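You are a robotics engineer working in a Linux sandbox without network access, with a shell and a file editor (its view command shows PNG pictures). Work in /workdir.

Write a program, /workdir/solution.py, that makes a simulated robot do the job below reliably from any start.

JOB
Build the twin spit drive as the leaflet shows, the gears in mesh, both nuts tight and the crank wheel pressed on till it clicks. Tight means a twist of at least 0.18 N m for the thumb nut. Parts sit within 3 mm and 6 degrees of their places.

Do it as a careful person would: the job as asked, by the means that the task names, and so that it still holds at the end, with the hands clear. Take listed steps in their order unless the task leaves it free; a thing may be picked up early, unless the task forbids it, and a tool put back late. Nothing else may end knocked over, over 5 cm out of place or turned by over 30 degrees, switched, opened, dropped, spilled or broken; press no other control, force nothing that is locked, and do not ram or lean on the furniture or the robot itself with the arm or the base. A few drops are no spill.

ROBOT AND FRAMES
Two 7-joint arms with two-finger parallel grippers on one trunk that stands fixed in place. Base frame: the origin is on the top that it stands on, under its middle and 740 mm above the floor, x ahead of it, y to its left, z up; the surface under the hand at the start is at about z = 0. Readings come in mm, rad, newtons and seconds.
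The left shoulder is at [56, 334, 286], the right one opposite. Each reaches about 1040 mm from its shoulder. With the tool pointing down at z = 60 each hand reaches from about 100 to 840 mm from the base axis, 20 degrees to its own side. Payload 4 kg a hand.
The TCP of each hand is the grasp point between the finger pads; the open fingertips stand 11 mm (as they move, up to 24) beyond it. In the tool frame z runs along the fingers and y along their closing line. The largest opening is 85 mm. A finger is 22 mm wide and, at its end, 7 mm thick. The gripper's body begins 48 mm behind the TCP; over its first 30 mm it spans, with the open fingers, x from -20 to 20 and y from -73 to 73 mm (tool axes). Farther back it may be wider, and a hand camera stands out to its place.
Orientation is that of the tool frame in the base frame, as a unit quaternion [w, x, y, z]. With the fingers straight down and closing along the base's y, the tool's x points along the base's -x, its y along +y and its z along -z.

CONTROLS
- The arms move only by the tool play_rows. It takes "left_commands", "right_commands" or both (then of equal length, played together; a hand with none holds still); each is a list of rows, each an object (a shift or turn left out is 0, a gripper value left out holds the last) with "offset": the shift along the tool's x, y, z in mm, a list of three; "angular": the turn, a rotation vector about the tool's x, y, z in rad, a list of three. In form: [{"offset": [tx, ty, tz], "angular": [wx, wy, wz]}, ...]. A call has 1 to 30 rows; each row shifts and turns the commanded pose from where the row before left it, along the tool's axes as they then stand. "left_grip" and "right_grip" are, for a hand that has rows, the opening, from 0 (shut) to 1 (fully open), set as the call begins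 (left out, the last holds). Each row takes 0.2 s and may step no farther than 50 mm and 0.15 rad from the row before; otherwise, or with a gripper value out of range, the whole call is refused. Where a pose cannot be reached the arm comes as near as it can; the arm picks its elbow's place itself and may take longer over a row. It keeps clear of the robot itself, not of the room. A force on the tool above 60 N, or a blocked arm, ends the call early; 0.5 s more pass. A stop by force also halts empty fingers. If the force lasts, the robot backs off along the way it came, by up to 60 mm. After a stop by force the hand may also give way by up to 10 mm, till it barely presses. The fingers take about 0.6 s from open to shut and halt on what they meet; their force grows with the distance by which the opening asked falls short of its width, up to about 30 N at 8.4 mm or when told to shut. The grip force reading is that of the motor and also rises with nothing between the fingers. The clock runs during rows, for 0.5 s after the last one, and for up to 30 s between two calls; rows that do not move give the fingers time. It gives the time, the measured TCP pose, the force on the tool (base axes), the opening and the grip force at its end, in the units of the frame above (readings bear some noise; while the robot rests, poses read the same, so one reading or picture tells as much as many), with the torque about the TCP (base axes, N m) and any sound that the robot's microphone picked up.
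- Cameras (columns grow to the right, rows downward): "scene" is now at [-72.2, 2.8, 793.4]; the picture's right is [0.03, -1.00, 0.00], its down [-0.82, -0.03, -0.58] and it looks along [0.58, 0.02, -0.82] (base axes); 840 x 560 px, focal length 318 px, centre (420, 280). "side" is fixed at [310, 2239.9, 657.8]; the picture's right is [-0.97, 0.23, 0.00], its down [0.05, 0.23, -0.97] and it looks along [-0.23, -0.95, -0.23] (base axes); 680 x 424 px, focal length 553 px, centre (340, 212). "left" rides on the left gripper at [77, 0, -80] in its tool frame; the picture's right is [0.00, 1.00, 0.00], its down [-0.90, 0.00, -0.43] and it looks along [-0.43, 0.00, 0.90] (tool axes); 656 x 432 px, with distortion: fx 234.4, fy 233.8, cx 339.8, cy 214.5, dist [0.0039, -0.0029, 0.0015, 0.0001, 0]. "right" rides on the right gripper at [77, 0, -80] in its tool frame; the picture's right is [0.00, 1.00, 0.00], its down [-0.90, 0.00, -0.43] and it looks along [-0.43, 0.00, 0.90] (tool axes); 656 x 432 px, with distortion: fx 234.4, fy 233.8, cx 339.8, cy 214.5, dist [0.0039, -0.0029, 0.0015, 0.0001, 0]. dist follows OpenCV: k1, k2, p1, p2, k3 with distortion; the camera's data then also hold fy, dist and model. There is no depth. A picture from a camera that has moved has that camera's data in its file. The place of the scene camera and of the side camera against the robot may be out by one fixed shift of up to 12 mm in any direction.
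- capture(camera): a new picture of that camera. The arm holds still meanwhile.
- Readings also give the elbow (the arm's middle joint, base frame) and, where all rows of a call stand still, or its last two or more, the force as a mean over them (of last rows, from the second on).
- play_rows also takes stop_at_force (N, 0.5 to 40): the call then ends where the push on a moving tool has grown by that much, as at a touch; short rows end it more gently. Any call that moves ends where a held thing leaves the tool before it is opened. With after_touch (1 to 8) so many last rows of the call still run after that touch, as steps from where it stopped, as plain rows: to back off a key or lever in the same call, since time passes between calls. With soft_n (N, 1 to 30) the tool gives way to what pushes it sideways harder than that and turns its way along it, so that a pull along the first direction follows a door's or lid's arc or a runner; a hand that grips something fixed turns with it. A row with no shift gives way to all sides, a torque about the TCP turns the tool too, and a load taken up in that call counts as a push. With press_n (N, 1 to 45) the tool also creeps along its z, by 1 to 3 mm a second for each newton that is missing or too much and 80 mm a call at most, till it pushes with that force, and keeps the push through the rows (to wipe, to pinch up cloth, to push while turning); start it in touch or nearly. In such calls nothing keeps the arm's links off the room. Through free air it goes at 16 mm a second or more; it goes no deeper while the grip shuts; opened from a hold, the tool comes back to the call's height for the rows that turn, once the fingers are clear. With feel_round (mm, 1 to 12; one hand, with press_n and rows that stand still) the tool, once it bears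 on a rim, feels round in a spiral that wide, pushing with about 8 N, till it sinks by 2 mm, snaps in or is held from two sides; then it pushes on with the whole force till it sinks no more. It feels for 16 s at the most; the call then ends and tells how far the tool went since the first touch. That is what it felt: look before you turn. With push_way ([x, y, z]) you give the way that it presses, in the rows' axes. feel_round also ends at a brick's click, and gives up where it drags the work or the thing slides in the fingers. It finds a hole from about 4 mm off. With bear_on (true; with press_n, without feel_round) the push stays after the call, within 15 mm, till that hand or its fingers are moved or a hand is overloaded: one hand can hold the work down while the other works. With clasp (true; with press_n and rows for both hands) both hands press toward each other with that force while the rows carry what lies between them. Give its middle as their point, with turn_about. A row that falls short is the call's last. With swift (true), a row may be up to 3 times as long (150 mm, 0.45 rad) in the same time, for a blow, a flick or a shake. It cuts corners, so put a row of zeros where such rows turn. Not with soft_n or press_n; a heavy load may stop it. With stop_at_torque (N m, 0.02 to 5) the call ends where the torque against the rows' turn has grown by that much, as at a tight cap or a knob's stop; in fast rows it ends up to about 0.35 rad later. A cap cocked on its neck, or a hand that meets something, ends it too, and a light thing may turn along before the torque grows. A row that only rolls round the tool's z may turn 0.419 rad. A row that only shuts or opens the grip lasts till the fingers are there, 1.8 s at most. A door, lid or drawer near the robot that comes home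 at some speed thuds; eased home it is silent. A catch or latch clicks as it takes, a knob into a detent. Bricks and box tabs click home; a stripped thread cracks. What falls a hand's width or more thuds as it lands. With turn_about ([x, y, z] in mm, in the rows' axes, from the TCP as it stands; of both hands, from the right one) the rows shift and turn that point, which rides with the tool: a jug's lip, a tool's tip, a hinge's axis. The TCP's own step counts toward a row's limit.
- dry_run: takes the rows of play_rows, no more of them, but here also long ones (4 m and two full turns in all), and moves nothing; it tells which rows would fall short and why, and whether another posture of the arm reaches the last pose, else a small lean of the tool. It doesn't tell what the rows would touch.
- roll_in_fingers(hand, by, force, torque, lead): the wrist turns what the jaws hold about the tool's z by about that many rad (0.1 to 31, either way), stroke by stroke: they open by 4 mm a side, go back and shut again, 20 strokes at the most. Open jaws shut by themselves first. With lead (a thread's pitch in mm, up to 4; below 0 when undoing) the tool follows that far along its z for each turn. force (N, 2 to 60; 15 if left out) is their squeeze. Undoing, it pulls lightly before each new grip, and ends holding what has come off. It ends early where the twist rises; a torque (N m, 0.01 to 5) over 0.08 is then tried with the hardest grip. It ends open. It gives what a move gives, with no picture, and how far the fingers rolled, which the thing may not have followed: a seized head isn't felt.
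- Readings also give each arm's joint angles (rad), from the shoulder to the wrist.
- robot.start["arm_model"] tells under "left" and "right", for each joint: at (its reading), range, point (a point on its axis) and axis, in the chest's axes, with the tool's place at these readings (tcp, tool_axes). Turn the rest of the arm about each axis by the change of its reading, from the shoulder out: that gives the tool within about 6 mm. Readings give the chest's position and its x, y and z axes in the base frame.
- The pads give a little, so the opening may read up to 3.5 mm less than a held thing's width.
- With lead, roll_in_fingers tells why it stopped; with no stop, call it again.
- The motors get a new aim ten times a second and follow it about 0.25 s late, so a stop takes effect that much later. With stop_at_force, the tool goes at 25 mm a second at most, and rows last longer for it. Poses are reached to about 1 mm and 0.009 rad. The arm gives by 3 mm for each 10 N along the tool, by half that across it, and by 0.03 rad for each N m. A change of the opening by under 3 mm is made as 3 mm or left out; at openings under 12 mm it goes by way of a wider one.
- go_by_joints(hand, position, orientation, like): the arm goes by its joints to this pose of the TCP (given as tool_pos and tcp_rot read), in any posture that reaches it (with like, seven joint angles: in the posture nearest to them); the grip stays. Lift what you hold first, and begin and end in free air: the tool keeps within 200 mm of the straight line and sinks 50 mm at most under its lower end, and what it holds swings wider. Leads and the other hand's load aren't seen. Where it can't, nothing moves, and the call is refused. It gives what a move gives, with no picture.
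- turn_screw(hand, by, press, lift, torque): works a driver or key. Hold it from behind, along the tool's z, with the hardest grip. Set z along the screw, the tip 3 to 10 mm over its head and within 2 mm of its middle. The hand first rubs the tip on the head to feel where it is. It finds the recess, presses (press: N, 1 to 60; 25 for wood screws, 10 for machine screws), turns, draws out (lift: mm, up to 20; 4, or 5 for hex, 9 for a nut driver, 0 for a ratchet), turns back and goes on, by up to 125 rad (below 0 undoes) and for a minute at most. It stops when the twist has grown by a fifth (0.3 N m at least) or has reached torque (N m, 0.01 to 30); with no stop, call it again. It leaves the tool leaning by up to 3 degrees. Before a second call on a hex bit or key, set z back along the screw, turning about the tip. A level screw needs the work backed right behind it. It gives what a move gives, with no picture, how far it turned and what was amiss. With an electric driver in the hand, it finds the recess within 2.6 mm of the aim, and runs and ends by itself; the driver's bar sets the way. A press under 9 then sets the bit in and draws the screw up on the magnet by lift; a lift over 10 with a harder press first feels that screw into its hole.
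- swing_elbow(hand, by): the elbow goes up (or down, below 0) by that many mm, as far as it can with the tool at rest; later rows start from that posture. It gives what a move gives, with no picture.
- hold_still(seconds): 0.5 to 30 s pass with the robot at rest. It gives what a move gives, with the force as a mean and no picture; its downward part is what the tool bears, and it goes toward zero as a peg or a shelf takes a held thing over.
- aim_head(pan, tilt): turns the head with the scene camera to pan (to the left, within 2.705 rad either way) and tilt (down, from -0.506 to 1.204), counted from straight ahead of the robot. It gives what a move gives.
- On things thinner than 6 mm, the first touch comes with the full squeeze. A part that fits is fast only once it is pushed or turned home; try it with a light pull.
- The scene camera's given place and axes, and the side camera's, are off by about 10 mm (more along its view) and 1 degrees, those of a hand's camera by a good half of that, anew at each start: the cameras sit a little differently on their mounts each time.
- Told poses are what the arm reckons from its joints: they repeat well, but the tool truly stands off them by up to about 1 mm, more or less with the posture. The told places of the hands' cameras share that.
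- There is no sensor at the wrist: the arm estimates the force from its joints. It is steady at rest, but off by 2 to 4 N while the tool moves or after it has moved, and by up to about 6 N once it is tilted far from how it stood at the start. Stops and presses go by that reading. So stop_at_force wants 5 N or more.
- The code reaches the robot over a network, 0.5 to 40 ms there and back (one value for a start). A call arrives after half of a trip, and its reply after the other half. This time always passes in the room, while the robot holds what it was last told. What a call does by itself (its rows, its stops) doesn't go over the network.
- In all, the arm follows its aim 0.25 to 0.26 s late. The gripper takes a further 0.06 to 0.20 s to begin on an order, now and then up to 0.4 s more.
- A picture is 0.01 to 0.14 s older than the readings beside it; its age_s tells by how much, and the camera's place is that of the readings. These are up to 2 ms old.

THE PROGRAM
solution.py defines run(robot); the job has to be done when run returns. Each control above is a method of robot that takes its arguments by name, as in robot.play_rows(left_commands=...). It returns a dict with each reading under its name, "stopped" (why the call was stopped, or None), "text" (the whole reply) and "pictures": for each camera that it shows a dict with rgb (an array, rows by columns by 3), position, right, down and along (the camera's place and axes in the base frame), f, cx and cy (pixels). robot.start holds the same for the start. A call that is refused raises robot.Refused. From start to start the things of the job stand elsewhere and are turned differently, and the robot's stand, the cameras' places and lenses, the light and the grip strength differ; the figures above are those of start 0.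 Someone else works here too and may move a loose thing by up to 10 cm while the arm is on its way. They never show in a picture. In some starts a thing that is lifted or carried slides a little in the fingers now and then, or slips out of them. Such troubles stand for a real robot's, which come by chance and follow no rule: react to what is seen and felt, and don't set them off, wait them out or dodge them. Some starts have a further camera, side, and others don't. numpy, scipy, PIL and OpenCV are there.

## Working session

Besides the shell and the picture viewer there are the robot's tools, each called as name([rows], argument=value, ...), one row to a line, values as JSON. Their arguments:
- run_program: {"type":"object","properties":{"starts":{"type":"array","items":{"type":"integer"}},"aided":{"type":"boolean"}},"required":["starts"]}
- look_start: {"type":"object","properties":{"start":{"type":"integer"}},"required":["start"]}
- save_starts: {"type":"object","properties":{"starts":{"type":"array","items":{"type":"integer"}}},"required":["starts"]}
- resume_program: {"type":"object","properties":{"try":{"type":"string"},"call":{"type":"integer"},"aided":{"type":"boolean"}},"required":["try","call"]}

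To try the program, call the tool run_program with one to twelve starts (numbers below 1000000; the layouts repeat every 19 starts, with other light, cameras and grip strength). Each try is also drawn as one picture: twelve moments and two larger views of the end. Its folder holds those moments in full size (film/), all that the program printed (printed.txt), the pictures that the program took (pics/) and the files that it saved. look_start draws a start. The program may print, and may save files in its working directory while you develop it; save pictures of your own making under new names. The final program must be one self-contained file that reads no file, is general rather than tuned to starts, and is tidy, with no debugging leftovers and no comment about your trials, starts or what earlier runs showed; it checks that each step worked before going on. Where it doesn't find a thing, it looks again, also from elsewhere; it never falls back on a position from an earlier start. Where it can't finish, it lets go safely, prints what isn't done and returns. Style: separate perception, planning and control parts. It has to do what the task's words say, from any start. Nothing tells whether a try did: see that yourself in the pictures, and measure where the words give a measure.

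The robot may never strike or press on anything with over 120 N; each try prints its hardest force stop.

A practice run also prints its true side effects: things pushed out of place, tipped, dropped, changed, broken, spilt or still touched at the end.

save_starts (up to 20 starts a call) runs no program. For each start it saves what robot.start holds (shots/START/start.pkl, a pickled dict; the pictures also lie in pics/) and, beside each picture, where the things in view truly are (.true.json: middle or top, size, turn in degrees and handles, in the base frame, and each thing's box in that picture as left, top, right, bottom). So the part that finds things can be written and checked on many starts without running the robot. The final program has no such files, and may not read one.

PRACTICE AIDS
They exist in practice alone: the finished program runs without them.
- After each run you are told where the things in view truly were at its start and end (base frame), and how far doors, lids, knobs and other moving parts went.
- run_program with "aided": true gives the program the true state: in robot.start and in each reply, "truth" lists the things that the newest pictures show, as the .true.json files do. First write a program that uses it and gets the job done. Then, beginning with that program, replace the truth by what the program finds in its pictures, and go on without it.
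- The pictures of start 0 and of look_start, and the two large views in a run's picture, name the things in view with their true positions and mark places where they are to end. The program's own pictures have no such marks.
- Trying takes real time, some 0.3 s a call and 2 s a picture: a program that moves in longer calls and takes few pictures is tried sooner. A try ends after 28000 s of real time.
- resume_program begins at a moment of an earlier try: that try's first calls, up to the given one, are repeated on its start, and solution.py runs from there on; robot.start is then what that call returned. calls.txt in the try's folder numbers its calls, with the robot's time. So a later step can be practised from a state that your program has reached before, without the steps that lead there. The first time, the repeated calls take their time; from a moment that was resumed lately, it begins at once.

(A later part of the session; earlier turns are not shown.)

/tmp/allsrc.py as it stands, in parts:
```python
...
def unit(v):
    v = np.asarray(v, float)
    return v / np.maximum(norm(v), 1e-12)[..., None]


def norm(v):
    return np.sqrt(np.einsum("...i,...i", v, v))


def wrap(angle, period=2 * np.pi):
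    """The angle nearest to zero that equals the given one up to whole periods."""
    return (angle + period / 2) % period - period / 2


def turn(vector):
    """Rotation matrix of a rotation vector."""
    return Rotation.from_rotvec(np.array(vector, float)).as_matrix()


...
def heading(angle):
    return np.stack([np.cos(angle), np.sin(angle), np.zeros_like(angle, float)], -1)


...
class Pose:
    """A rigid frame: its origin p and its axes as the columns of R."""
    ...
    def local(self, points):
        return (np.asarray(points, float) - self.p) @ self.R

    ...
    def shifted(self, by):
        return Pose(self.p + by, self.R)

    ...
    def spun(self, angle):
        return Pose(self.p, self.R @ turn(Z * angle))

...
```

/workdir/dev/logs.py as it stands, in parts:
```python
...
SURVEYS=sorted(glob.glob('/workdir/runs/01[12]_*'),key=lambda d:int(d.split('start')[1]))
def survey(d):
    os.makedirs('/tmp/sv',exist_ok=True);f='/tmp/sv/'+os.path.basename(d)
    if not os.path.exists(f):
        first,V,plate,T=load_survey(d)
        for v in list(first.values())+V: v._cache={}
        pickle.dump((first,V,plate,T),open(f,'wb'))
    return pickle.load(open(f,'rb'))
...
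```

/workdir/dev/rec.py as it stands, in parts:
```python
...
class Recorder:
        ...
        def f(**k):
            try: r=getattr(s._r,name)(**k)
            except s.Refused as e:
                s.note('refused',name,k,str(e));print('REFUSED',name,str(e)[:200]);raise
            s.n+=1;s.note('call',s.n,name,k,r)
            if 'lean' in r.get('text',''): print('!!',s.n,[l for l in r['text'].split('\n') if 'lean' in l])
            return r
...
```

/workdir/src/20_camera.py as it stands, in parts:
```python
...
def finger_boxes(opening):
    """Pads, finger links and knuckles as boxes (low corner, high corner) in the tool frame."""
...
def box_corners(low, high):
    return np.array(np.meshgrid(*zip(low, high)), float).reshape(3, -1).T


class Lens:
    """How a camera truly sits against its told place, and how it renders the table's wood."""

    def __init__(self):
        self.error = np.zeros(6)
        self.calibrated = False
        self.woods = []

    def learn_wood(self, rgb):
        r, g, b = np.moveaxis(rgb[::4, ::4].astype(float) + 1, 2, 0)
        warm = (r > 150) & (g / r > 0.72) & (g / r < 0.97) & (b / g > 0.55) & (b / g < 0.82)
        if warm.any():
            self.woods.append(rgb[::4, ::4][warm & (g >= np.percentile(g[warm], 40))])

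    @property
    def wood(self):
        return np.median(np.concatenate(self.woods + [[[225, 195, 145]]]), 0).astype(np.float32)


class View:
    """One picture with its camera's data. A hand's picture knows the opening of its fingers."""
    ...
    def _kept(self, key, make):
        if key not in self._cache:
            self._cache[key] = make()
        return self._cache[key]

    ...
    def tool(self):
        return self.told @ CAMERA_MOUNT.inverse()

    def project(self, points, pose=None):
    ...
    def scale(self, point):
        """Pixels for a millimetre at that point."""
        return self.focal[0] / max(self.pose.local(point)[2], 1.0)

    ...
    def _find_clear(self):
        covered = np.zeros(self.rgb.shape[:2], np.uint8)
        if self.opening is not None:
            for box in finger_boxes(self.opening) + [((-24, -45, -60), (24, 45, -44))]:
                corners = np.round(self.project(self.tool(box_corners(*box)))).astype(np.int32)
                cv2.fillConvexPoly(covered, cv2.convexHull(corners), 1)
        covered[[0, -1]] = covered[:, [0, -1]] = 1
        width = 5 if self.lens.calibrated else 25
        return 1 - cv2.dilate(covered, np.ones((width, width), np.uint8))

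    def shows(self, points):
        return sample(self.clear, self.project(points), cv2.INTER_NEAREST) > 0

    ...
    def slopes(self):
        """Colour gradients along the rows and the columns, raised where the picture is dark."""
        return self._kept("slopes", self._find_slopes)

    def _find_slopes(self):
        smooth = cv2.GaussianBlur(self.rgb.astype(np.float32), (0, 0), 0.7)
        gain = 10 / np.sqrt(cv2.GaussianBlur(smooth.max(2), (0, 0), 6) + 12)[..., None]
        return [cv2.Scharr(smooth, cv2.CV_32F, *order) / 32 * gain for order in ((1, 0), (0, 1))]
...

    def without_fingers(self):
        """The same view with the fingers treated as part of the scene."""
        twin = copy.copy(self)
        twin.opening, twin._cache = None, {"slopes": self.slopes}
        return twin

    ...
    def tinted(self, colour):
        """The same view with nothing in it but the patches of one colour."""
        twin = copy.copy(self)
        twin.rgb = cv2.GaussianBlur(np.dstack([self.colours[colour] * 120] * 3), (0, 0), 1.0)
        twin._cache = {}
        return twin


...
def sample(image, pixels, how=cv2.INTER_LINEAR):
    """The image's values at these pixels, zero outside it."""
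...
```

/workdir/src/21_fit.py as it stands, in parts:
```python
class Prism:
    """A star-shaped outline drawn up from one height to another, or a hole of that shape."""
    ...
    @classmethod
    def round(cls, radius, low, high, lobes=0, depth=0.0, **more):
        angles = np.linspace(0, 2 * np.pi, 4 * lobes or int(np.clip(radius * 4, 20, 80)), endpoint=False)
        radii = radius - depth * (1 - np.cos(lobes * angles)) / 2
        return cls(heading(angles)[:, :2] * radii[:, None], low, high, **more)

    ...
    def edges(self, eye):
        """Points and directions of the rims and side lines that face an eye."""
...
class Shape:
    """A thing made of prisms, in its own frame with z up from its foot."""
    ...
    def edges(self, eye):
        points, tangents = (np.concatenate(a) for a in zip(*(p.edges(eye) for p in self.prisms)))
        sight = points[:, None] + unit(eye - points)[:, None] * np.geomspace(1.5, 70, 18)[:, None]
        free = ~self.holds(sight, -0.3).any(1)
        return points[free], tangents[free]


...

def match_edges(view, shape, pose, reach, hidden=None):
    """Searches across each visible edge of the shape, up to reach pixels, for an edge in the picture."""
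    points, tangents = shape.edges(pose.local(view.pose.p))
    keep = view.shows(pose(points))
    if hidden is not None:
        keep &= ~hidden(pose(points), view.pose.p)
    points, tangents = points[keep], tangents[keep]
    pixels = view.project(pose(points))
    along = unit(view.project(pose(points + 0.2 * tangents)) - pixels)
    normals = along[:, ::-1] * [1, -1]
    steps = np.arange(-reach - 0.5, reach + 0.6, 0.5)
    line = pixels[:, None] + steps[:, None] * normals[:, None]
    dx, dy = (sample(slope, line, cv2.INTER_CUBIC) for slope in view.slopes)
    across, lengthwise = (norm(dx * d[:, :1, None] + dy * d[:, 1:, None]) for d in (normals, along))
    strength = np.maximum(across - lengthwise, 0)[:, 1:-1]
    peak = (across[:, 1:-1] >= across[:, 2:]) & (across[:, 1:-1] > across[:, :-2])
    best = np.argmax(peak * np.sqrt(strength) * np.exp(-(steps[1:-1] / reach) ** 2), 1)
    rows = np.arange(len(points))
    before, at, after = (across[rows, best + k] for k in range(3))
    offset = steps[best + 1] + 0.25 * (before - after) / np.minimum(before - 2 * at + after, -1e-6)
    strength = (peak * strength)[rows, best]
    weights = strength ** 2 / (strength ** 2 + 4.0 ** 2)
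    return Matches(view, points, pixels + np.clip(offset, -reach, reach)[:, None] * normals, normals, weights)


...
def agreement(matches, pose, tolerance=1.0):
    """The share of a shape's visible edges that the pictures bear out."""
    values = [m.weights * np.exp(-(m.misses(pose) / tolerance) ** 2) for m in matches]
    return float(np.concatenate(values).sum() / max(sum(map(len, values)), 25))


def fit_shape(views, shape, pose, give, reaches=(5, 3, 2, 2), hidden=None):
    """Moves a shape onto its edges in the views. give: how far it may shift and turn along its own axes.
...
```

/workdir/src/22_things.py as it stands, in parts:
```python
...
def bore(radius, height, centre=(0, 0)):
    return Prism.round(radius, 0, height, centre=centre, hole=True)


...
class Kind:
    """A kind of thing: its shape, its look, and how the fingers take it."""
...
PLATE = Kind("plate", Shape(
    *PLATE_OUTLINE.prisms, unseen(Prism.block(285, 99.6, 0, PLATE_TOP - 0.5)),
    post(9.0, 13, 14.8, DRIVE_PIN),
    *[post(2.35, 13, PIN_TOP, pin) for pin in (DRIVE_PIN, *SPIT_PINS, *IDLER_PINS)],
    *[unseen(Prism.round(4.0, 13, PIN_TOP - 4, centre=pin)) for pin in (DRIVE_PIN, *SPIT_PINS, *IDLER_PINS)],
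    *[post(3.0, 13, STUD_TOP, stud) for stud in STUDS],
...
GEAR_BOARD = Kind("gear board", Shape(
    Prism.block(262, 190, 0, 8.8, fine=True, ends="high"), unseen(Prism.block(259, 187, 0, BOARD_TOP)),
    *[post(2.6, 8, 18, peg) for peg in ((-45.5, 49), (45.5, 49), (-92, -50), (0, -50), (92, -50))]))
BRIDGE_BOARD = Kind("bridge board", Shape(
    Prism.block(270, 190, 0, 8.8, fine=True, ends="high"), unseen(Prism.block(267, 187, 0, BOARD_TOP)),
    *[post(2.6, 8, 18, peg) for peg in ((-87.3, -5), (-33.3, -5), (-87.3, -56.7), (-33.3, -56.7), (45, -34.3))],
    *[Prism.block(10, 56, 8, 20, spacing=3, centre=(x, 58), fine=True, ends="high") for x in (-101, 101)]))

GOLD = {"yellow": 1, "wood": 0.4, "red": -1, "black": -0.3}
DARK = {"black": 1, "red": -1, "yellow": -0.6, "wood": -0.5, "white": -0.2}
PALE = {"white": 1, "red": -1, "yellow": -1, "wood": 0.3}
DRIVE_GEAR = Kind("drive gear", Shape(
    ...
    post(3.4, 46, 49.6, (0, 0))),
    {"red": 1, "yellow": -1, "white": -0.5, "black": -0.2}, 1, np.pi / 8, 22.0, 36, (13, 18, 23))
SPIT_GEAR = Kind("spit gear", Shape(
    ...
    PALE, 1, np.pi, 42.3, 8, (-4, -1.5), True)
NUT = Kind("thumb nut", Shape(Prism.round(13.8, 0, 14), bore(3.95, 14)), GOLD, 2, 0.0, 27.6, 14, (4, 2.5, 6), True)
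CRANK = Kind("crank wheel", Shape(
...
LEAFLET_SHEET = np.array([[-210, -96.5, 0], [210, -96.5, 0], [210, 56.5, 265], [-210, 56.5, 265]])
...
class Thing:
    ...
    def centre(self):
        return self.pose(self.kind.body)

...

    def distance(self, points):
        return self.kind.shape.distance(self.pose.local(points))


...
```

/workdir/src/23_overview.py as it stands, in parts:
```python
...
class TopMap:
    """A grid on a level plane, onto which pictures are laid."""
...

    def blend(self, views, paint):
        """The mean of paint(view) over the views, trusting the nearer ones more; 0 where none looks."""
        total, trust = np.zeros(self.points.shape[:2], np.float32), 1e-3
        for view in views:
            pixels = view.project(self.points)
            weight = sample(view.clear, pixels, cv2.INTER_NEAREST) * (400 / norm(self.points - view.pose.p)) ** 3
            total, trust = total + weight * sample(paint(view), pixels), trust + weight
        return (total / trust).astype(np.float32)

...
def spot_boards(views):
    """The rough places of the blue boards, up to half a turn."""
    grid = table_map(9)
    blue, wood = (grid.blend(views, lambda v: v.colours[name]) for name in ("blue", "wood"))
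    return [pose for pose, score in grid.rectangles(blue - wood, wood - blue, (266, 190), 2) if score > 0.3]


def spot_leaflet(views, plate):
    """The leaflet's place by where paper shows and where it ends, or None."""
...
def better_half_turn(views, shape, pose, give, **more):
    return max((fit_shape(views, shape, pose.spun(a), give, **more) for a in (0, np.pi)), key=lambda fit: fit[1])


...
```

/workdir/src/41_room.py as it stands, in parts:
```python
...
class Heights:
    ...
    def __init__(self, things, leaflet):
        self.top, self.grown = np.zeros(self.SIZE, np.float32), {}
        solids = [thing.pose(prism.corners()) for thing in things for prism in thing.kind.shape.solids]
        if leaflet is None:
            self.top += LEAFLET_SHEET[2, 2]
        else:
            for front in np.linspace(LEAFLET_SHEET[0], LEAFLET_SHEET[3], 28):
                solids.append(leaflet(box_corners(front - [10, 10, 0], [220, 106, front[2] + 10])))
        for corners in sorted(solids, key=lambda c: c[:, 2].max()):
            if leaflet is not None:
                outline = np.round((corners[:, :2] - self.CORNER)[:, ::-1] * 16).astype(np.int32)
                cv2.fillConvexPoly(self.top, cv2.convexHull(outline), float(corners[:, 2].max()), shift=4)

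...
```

View /workdir/v/a.png

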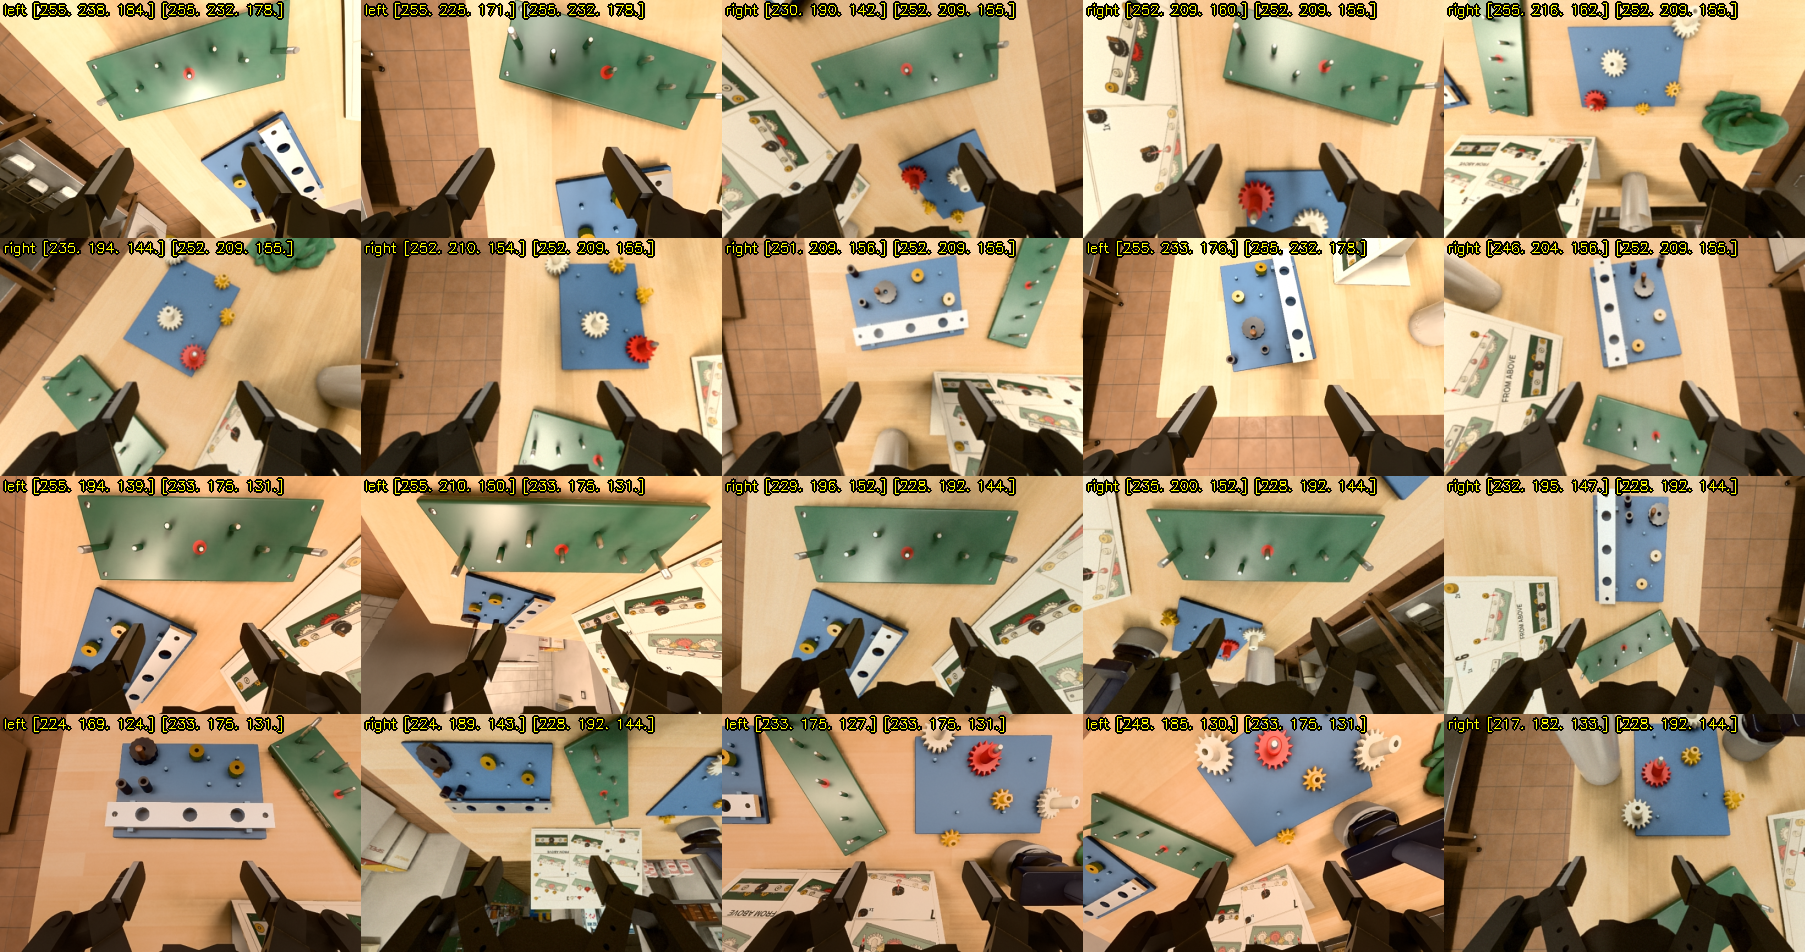

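```bash
cd /workdir/
python - <<'E'
s=open('/workdir/src/22_things.py').read()
s=s.replace('''NUT = Kind("thumb nut", Shape(Prism.round(13.8, 0, 14), bore(3.95, 14)), GOLD, 2, 0.0, 27.6, 14, (4, 2.5, 6), True)''',
'''NUT = Kind("thumb nut", Shape(Prism.round(13.8, 4, 14), Prism.round(8, 0, 4, ends="low"), bore(3.95, 14)),
           BRASS, 2, 0.0, 27.6, 14, (4, 2.5, 6))''')
s=s.replace('''GOLD = {"yellow": 1, "wood": 0.4, "red": -1, "black": -0.3}
DARK = {"black": 1, "red": -1, "yellow": -0.6, "wood": -0.5, "white": -0.2}
PALE = {"white": 1, "red": -1, "yellow": -1, "wood": 0.3}''','''RED = {"red": 1}
GOLD = {"yellow": 1, "wood": 0.7}
BRASS = {"yellow": 1, "wood": 0.7, "white": 0.5}
DARK = {"black": 1, "white": 0.3}
PALE = {"white": 1, "wood": 0.8}''')
s=s.replace('''{"red": 1, "yellow": -1, "white": -0.5, "black": -0.2}, 1,''','RED, 1,')
s=s.replace('''    @property
    def body(self):''','''    @functools.cached_property
    def rough(self):
        """Its shape without teeth and knobs, which is the same all round."""
        return Shape(*[Prism.round(p.radii.mean(), p.low, p.high, hole=p.hole, ends=p.ends, fine=p.fine, spacing=3)
                       for p in self.shape.prisms if not p.centre.any()])

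    @property
    def body(self):''')
open('/workdir/src/22_things.py','w').write(s)
s=open('/workdir/src/21_fit.py').read()
s=s.replace('''    def round(cls, radius, low, high, lobes=0, depth=0.0, **more):
        angles = np.linspace(0, 2 * np.pi, 4 * lobes or int(np.clip(radius * 4, 20, 80)), endpoint=False)''','''    def round(cls, radius, low, high, lobes=0, depth=0.0, spacing=1.5, **more):
        angles = np.linspace(0, 2 * np.pi, 4 * lobes or int(max(6.3 * radius, 30) / spacing), endpoint=False)''')
s=s.replace('''def match_edges(view, shape, pose, reach, hidden=None):
    """Searches across each visible edge of the shape, up to reach pixels, for an edge in the picture."""
    points, tangents = shape.edges(pose.local(view.pose.p))
    keep = view.shows(pose(points))
    if hidden is not None:
        keep &= ~hidden(pose(points), view.pose.p)
    points, tangents = points[keep], tangents[keep]
    pixels = view.project(pose(points))
    along = unit(view.project(pose(points + 0.2 * tangents)) - pixels)
    normals = along[:, ::-1] * [1, -1]
''','''def drawn_edges(view, shape, pose, hidden=None):
    """The points of a shape's edges that a view should show, with their pixels and the ways along and across."""
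    points, tangents = shape.edges(pose.local(view.pose.p))
    keep = view.shows(pose(points))
    if hidden is not None:
        keep &= ~hidden(pose(points), view.pose.p)
    points, tangents = points[keep], tangents[keep]
    pixels = view.project(pose(points))
    along = unit(view.project(pose(points + 0.2 * tangents)) - pixels)
    return points, pixels, along, along[:, ::-1] * [1, -1]


def match_edges(view, shape, pose, reach, hidden=None):
    """Searches across each visible edge of the shape, up to reach pixels, for an edge in the picture."""
    points, pixels, along, normals = drawn_edges(view, shape, pose, hidden)
''')
open('/workdir/src/21_fit.py','w').write(s)
s=open('/workdir/src/20_camera.py').read()
s=s.replace('''        return self._kept("slopes", self._find_slopes)

    def _find_slopes(self):
        smooth = cv2.GaussianBlur(self.rgb.astype(np.float32), (0, 0), 0.7)
''','''        return self._kept("slopes", lambda: self._find_slopes(0.7))

    @property
    def grain(self):
        """The broad edges: the products xx, xy and yy of the blurred gradients, scaled to at most 1."""
        def products():
            dx, dy = self._find_slopes(1.2)
            tensor = cv2.GaussianBlur(np.dstack([(dx * dx).sum(2), (dx * dy).sum(2), (dy * dy).sum(2)]), (0, 0), 0.8)
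            return tensor / (tensor[..., :1] + tensor[..., 2:] + 5.0 ** 2)
        return self._kept("grain", products)

    def _find_slopes(self, blur):
        smooth = cv2.GaussianBlur(self.rgb.astype(np.float32), (0, 0), blur)
''')
s=s.replace('''    def without_fingers(self):''','''    def cover(self, solids, grow=0):
        """1 for each pixel that one of these convex sets of points covers."""
        covered = np.zeros(self.rgb.shape[:2], np.uint8)
        for corners in solids:
            ahead = corners[self.pose.local(corners)[:, 2] > 5]
            if len(ahead) > 2:
                cv2.fillConvexPoly(covered, cv2.convexHull(np.round(self.project(ahead)).astype(np.int32)), 1)
        return cv2.dilate(covered, np.ones((2 * grow + 1,) * 2, np.uint8))

    def without_fingers(self):''')
s=s.replace('''        covered = np.zeros(self.rgb.shape[:2], np.uint8)
        if self.opening is not None:
            for box in finger_boxes(self.opening) + [((-24, -45, -60), (24, 45, -44))]:
                corners = np.round(self.project(self.tool(box_corners(*box)))).astype(np.int32)
                cv2.fillConvexPoly(covered, cv2.convexHull(corners), 1)
        covered[[0, -1]] = covered[:, [0, -1]] = 1
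        width = 5 if self.lens.calibrated else 25
        return 1 - cv2.dilate(covered, np.ones((width, width), np.uint8))
''','''        boxes = [] if self.opening is None else finger_boxes(self.opening) + [((-24, -45, -60), (24, 45, -44))]
        covered = self.cover([self.tool(box_corners(*box)) for box in boxes], 2 if self.lens.calibrated else 12)
        covered[[0, 1, -2, -1]] = covered[:, [0, 1, -2, -1]] = 1
        return 1 - covered
''')
open('/workdir/src/20_camera.py','w').write(s)
E
cat > src/30_table.py <<'E'
# ======================================================================================
# Perception: finding and following the loose parts
# ======================================================================================

def leans(*tilts):
    """Rotations that tip the z axis by these many degrees to all sides."""
    return [turn(heading(side) * np.radians(tilt)) for tilt in tilts
            for side in np.linspace(0, 2 * np.pi, 1 + int(25 * np.sin(np.radians(tilt))), endpoint=False)]


UPRIGHT, LEANING, LYING, TUMBLED = leans(0), leans(11, 22, 34, 46), leans(90), leans(60, 75, 105, 120, 135, 150, 165, 180)
SHIFTS = np.stack(np.meshgrid(*[np.arange(-8, 8.1, 2)] * 2, np.arange(-9, 9.1, 3)), -1).reshape(-1, 3)


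def rough_poses(views, tints, kind, centre, turns):
    """For each of the turns, the place near the centre where a part's broad edges and its colour suit the views best."""
    found = []
    for R in turns:
        pose, score = Pose(centre - R @ kind.body, R), np.zeros(len(SHIFTS))
        for view, tint in zip(views, tints):
            _, pixels, _, normals = drawn_edges(view, kind.rough, pose)
            moves = (view.project(centre + SHIFTS) - view.project(centre))[:, None]
            nx, ny = normals.T
            weights = np.column_stack([nx * nx - 0.5 * ny * ny, 3 * nx * ny, ny * ny - 0.5 * nx * nx])
            score += np.einsum("spc,pc", sample(view.grain, pixels + moves), weights) / max(len(pixels), 30)
            inner = view.project(pose(0.8 * kind.rough.corners[::3] + 0.2 * kind.body))
            score += 0.3 * sample(tint, inner + moves).mean(1)
        found.append((score.max(), pose.shifted(SHIFTS[score.argmax()])))
    return [pose for _, pose in sorted(found, key=lambda entry: -entry[0])]


def best_spin(views, kind, pose):
    spins = np.arange(0, kind.period, min(kind.period / 4, 0.15)) if kind.period else [0.0]
    return max((pose.spun(spin) for spin in spins),
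               key=lambda p: agreement([match_edges(v, kind.shape, p, 3) for v in views], p, 2.0))


def fill(views, tints, thing):
    """How well a part's outline is filled with its colours, and how far they run on beyond it."""
    inner, outer = [], []
    for view, tint in zip(views, tints):
        body, near, far = (view.cover(thing.solids, round(mm * view.scale(thing.centre))) & view.clear for mm in (0, 2, 6))
        inner.append(tint[body > 0])
        outer.append(tint[far > near])
    return [float(np.concatenate(values).sum() / max(sum(map(len, values)), 1)) for values in (inner, outer)]


class Table:
    """What is known to stand on the table."""

    def __init__(self):
        self.plate, self.leaflet, self.boards, self.parts = None, None, [], []

    @property
    def things(self):
        return [self.plate] * (self.plate is not None) + self.boards + self.parts

    def tint(self, view, kind, ignore=None):
        """How much each pixel looks like that kind of part, rather than like what is known to be there."""
        colours = view.colours
        blue, green = (view.cover([t.solids[0] for t in things]) for things in (self.boards, [self.plate]))
        ground = np.where(blue, colours["blue"], np.where(green, colours["green"], colours["wood"]))
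        known = [solid for part in self.parts if part is not ignore for solid in part.solids]
        if self.leaflet is not None:
            known.append(self.leaflet(LEAFLET_SHEET))
        suits = np.minimum(sum(share * colours[name] for name, share in kind.colours.items()), 1)
        return (suits * (1 - ground) * (1 - view.cover(known, 1)) * view.clear).astype(np.float32)

    def spot(self, views, tints, kind, area, count):
        """Rough centres of patches with a part's colours and size, within the outline of some points."""
        reach = 1.2 * kind.radius + 8
        away = norm(np.stack(np.meshgrid(*[np.arange(-(reach // 2), reach // 2 + 1) * 2] * 2), -1))
        disc, ring = away < 0.85 * kind.radius, (away > reach - 5) & (away < reach)
        kernel = (disc / disc.sum() - 0.6 * ring / ring.sum()).astype(np.float32)
        paint = dict(zip(views, tints)).get
        grids = [TopMap(area.min(0)[:2], area.max(0)[:2], 2, z) for z in np.arange(8, area[:, 2].max(), 8)]
        scores = np.array([cv2.filter2D(grid.blend(views, paint), -1, kernel) * grid.within(area) for grid in grids])
        points, found = np.array([grid.points for grid in grids]), []
        while len(found) < count and scores.max() > 0.12:
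            found.append(points[np.unravel_index(scores.argmax(), scores.shape)])
            scores[norm((points - found[-1])[..., :2]) < 1.5 * kind.radius] = 0
        return found

    def identify(self, views, tints, kind, centre):
        """The part of that kind that suits the views best near a centre, and how well it does."""
        views, tints = zip(*[(v, t) for v, t in zip(views, tints) if v.shows(centre)] or zip(views, tints))
        best = (None, -1.0)
        for turns, enough in ((UPRIGHT, 0.62), (LYING if kind.reversible else LEANING, 0.5)):
            for pose in rough_poses(views, tints, kind, centre, turns)[:3]:
                pose, _ = fit_shape(views, kind.rough, pose, [3, 3, 3, 0.15, 0.15, 0], (3, 2))
                pose, agrees = fit_shape(views, kind.shape, best_spin(views, kind, pose), kind.give(2, 0.1), (3, 2, 2))
                best = max(best, (Thing(kind, pose), agrees), key=lambda entry: entry[1])
            if best[1] > enough:
                break
        return best


E
python - <<'E'
s=open('/workdir/src/22_things.py').read()
s=s.replace('''    @functools.cached_property
    def rough(self):''','''    def give(self, shift, tilt, rise=None):
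        """How far a fit may move it along and about its own axes."""
        return [shift, shift, shift if rise is None else rise, tilt, tilt, 0.1 * bool(self.period)]

    @functools.cached_property
    def rough(self):''')
s=s.replace('''    def distance(self, points):
        return self.kind.shape.distance''','''    @property
    def solids(self):
        return [self.pose(prism.corners()) for prism in self.kind.shape.solids]

    def distance(self, points):
        return self.kind.shape.distance''')
open('/workdir/src/22_things.py','w').write(s)
s=open('/workdir/src/41_room.py').read()
s=s.replace("[thing.pose(prism.corners()) for thing in things for prism in thing.kind.shape.solids]","[solid for thing in things for solid in thing.solids]")
open('/workdir/src/41_room.py','w').write(s)
s=open('/workdir/src/23_overview.py').read()
s=s.replace('''    def blend(self, views, paint):''','''    def within(self, points):
        """1 for each cell inside the outline of the points."""
        cells = np.round((points - self.points[0, 0])[:, 1::-1] / self.cell).astype(np.int32)
        return cv2.fillConvexPoly(np.zeros(self.points.shape[:2], np.uint8), cv2.convexHull(cells), 1)

    def blend(self, views, paint):''')
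open('/workdir/src/23_overview.py','w').write(s)
E
cat > dev/f1.py <<'E'
from logs import *
import plot_layouts as pl
ims=[]
sel=sys.argv[1:]
for d in SURVEYS:
    s=int(d.split('start')[1])
    if sel and str(s) not in sel: continue
    first,V,plate,T=survey(d)
    tb=Table();tb.plate=Thing(PLATE,plate);tb.leaflet=spot_leaflet(list(first.values())+V,plate)
    B=[v for v in V if v.tag=='board'];spots=sorted(spot_boards(list(first.values())),key=lambda p:p.p[1])
    groups=[]
    for sp,W in zip(spots,(B[:3],B[3:])):
        sp=min(spot_boards(W),key=lambda p:norm(p.p-sp.p))
        fits=[]
        for k in(GEAR_BOARD,BRIDGE_BOARD):
            p,_=fit_shape([v.tinted('blue') for v in W],Shape(k.shape.prisms[0]),sp,[20,20,0,0,0,.2],(14,8,4))
            p,a=better_half_turn(W,k.shape,p,[2,2,0,0,0,.02],reaches=(3,2,2))
            pegs=agreement([match_edges(v,Shape(*k.shape.prisms[2:]),p,2) for v in W],p)
            fits.append((pegs,a,k,p))
        g,a,k,p=max(fits,key=lambda f:f[0]);t=[t for t in T if t['name']==k.name]
        print(s,k.name,[(round(f[0],2),round(f[1],2)) for f in fits],(p.p[:2]-t[0]['centre'][:2],round(np.degrees(wrap(p.yaw-np.radians(t[0]['yaw']))))) if t else '')
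        tb.boards.append(Thing(k,p));groups.append(W)
    pickle.dump((tb.plate.pose,tb.leaflet,[(b.kind.name,b.pose) for b in tb.boards]),open(f'/tmp/sv/b{s}','wb'))
E
python dev/f1.py
```

```text
0 gear board [(0.73, 0.7), (0.06, 0.3)] (array([0.1  , 0.293]), 0)
0 bridge board [(0.1, 0.34), (0.18, 0.37)] (array([0.149, 0.02 ]), 0)
1 gear board [(0.4, 0.58), (0.06, 0.29)] (array([-0.85 ,  0.484]), 0)
1 bridge board [(0.06, 0.39), (0.24, 0.43)] (array([ 0.216, -1.521]), 0)
3 gear board [(0.51, 0.61), (0.06, 0.28)] (array([0.749, 0.057]), 0)
3 bridge board [(0.07, 0.33), (0.26, 0.41)] (array([-0.735,  0.078]), 0)
5 bridge board [(0.07, 0.4), (0.27, 0.44)] (array([0.565, 1.785]), 0)
5 gear board [(0.65, 0.58), (0.09, 0.28)] (array([-1.114,  0.715]), 0)
21 gear board [(0.37, 0.43), (0.03, 0.23)] (array([-1.068,  1.361]), 1)
21 bridge board [(0.05, 0.37), (0.24, 0.42)] (array([-0.573,  0.196]), 0)
25 gear board [(0.75, 0.67), (0.07, 0.31)] (array([-2.014,  0.432]), 0)
25 bridge board [(0.08, 0.36), (0.23, 0.41)] (array([-0.586,  1.235]), -1)
26 gear board [(0.36, 0.65), (0.08, 0.34)] (array([0.342, 1.122]), 0)
26 bridge board [(0.11, 0.32), (0.17, 0.32)] (array([-0.488,  0.304]), -1)
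27 gear board [(0.49, 0.56), (0.05, 0.26)] (array([2.04 , 0.322]), 0)
27 bridge board [(0.09, 0.28), (0.22, 0.34)] (array([ 1.296, -0.136]), 0)
28 gear board [(0.51, 0.62), (0.03, 0.32)] (array([-0.307,  0.415]), 0)
28 bridge board [(0.13, 0.41), (0.27, 0.44)] (array([-0.066,  0.072]), 0)
29 gear board [(0.58, 0.65), (0.07, 0.32)] (array([-0.605,  1.423]), 0)
29 bridge board [(0.1, 0.47), (0.21, 0.46)] (array([ 1.036, -0.106]), 0)
30 gear board [(0.45, 0.5), (0.04, 0.23)] (array([ 0.297, -1.249]), 0)
30 bridge board [(0.05, 0.41), (0.25, 0.48)] (array([ 0.695, -0.055]), 0)
31 bridge board [(0.1, 0.37), (0.26, 0.44)] (array([ 0.73 , -1.104]), 0)
31 gear board [(0.28, 0.48), (0.05, 0.27)] (array([0.567, 1.521]), 0)
32 bridge board [(0.11, 0.33), (0.25, 0.38)] (array([0.14 , 0.597]), 0)
32 gear board [(0.47, 0.59), (0.04, 0.28)] (array([ 0.794, -1.104]), 0)
34 gear board [(0.53, 0.62), (0.1, 0.31)] (array([0.256, 0.073]), 0)
34 bridge board [(0.12, 0.31), (0.15, 0.32)] (array([ 1.059, -0.529]), 0)
36 gear board [(0.35, 0.64), (0.08, 0.36)] (array([0.496, 0.405]), 0)
36 bridge board [(0.09, 0.35), (0.27, 0.41)] (array([1.987, 0.467]), 0)
37 gear board [(0.74, 0.72), (0.04, 0.32)] (array([0.163, 0.93 ]), 0)
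37 bridge board [(0.06, 0.27), (0.18, 0.36)] (array([1.933, 0.894]), 0)
```

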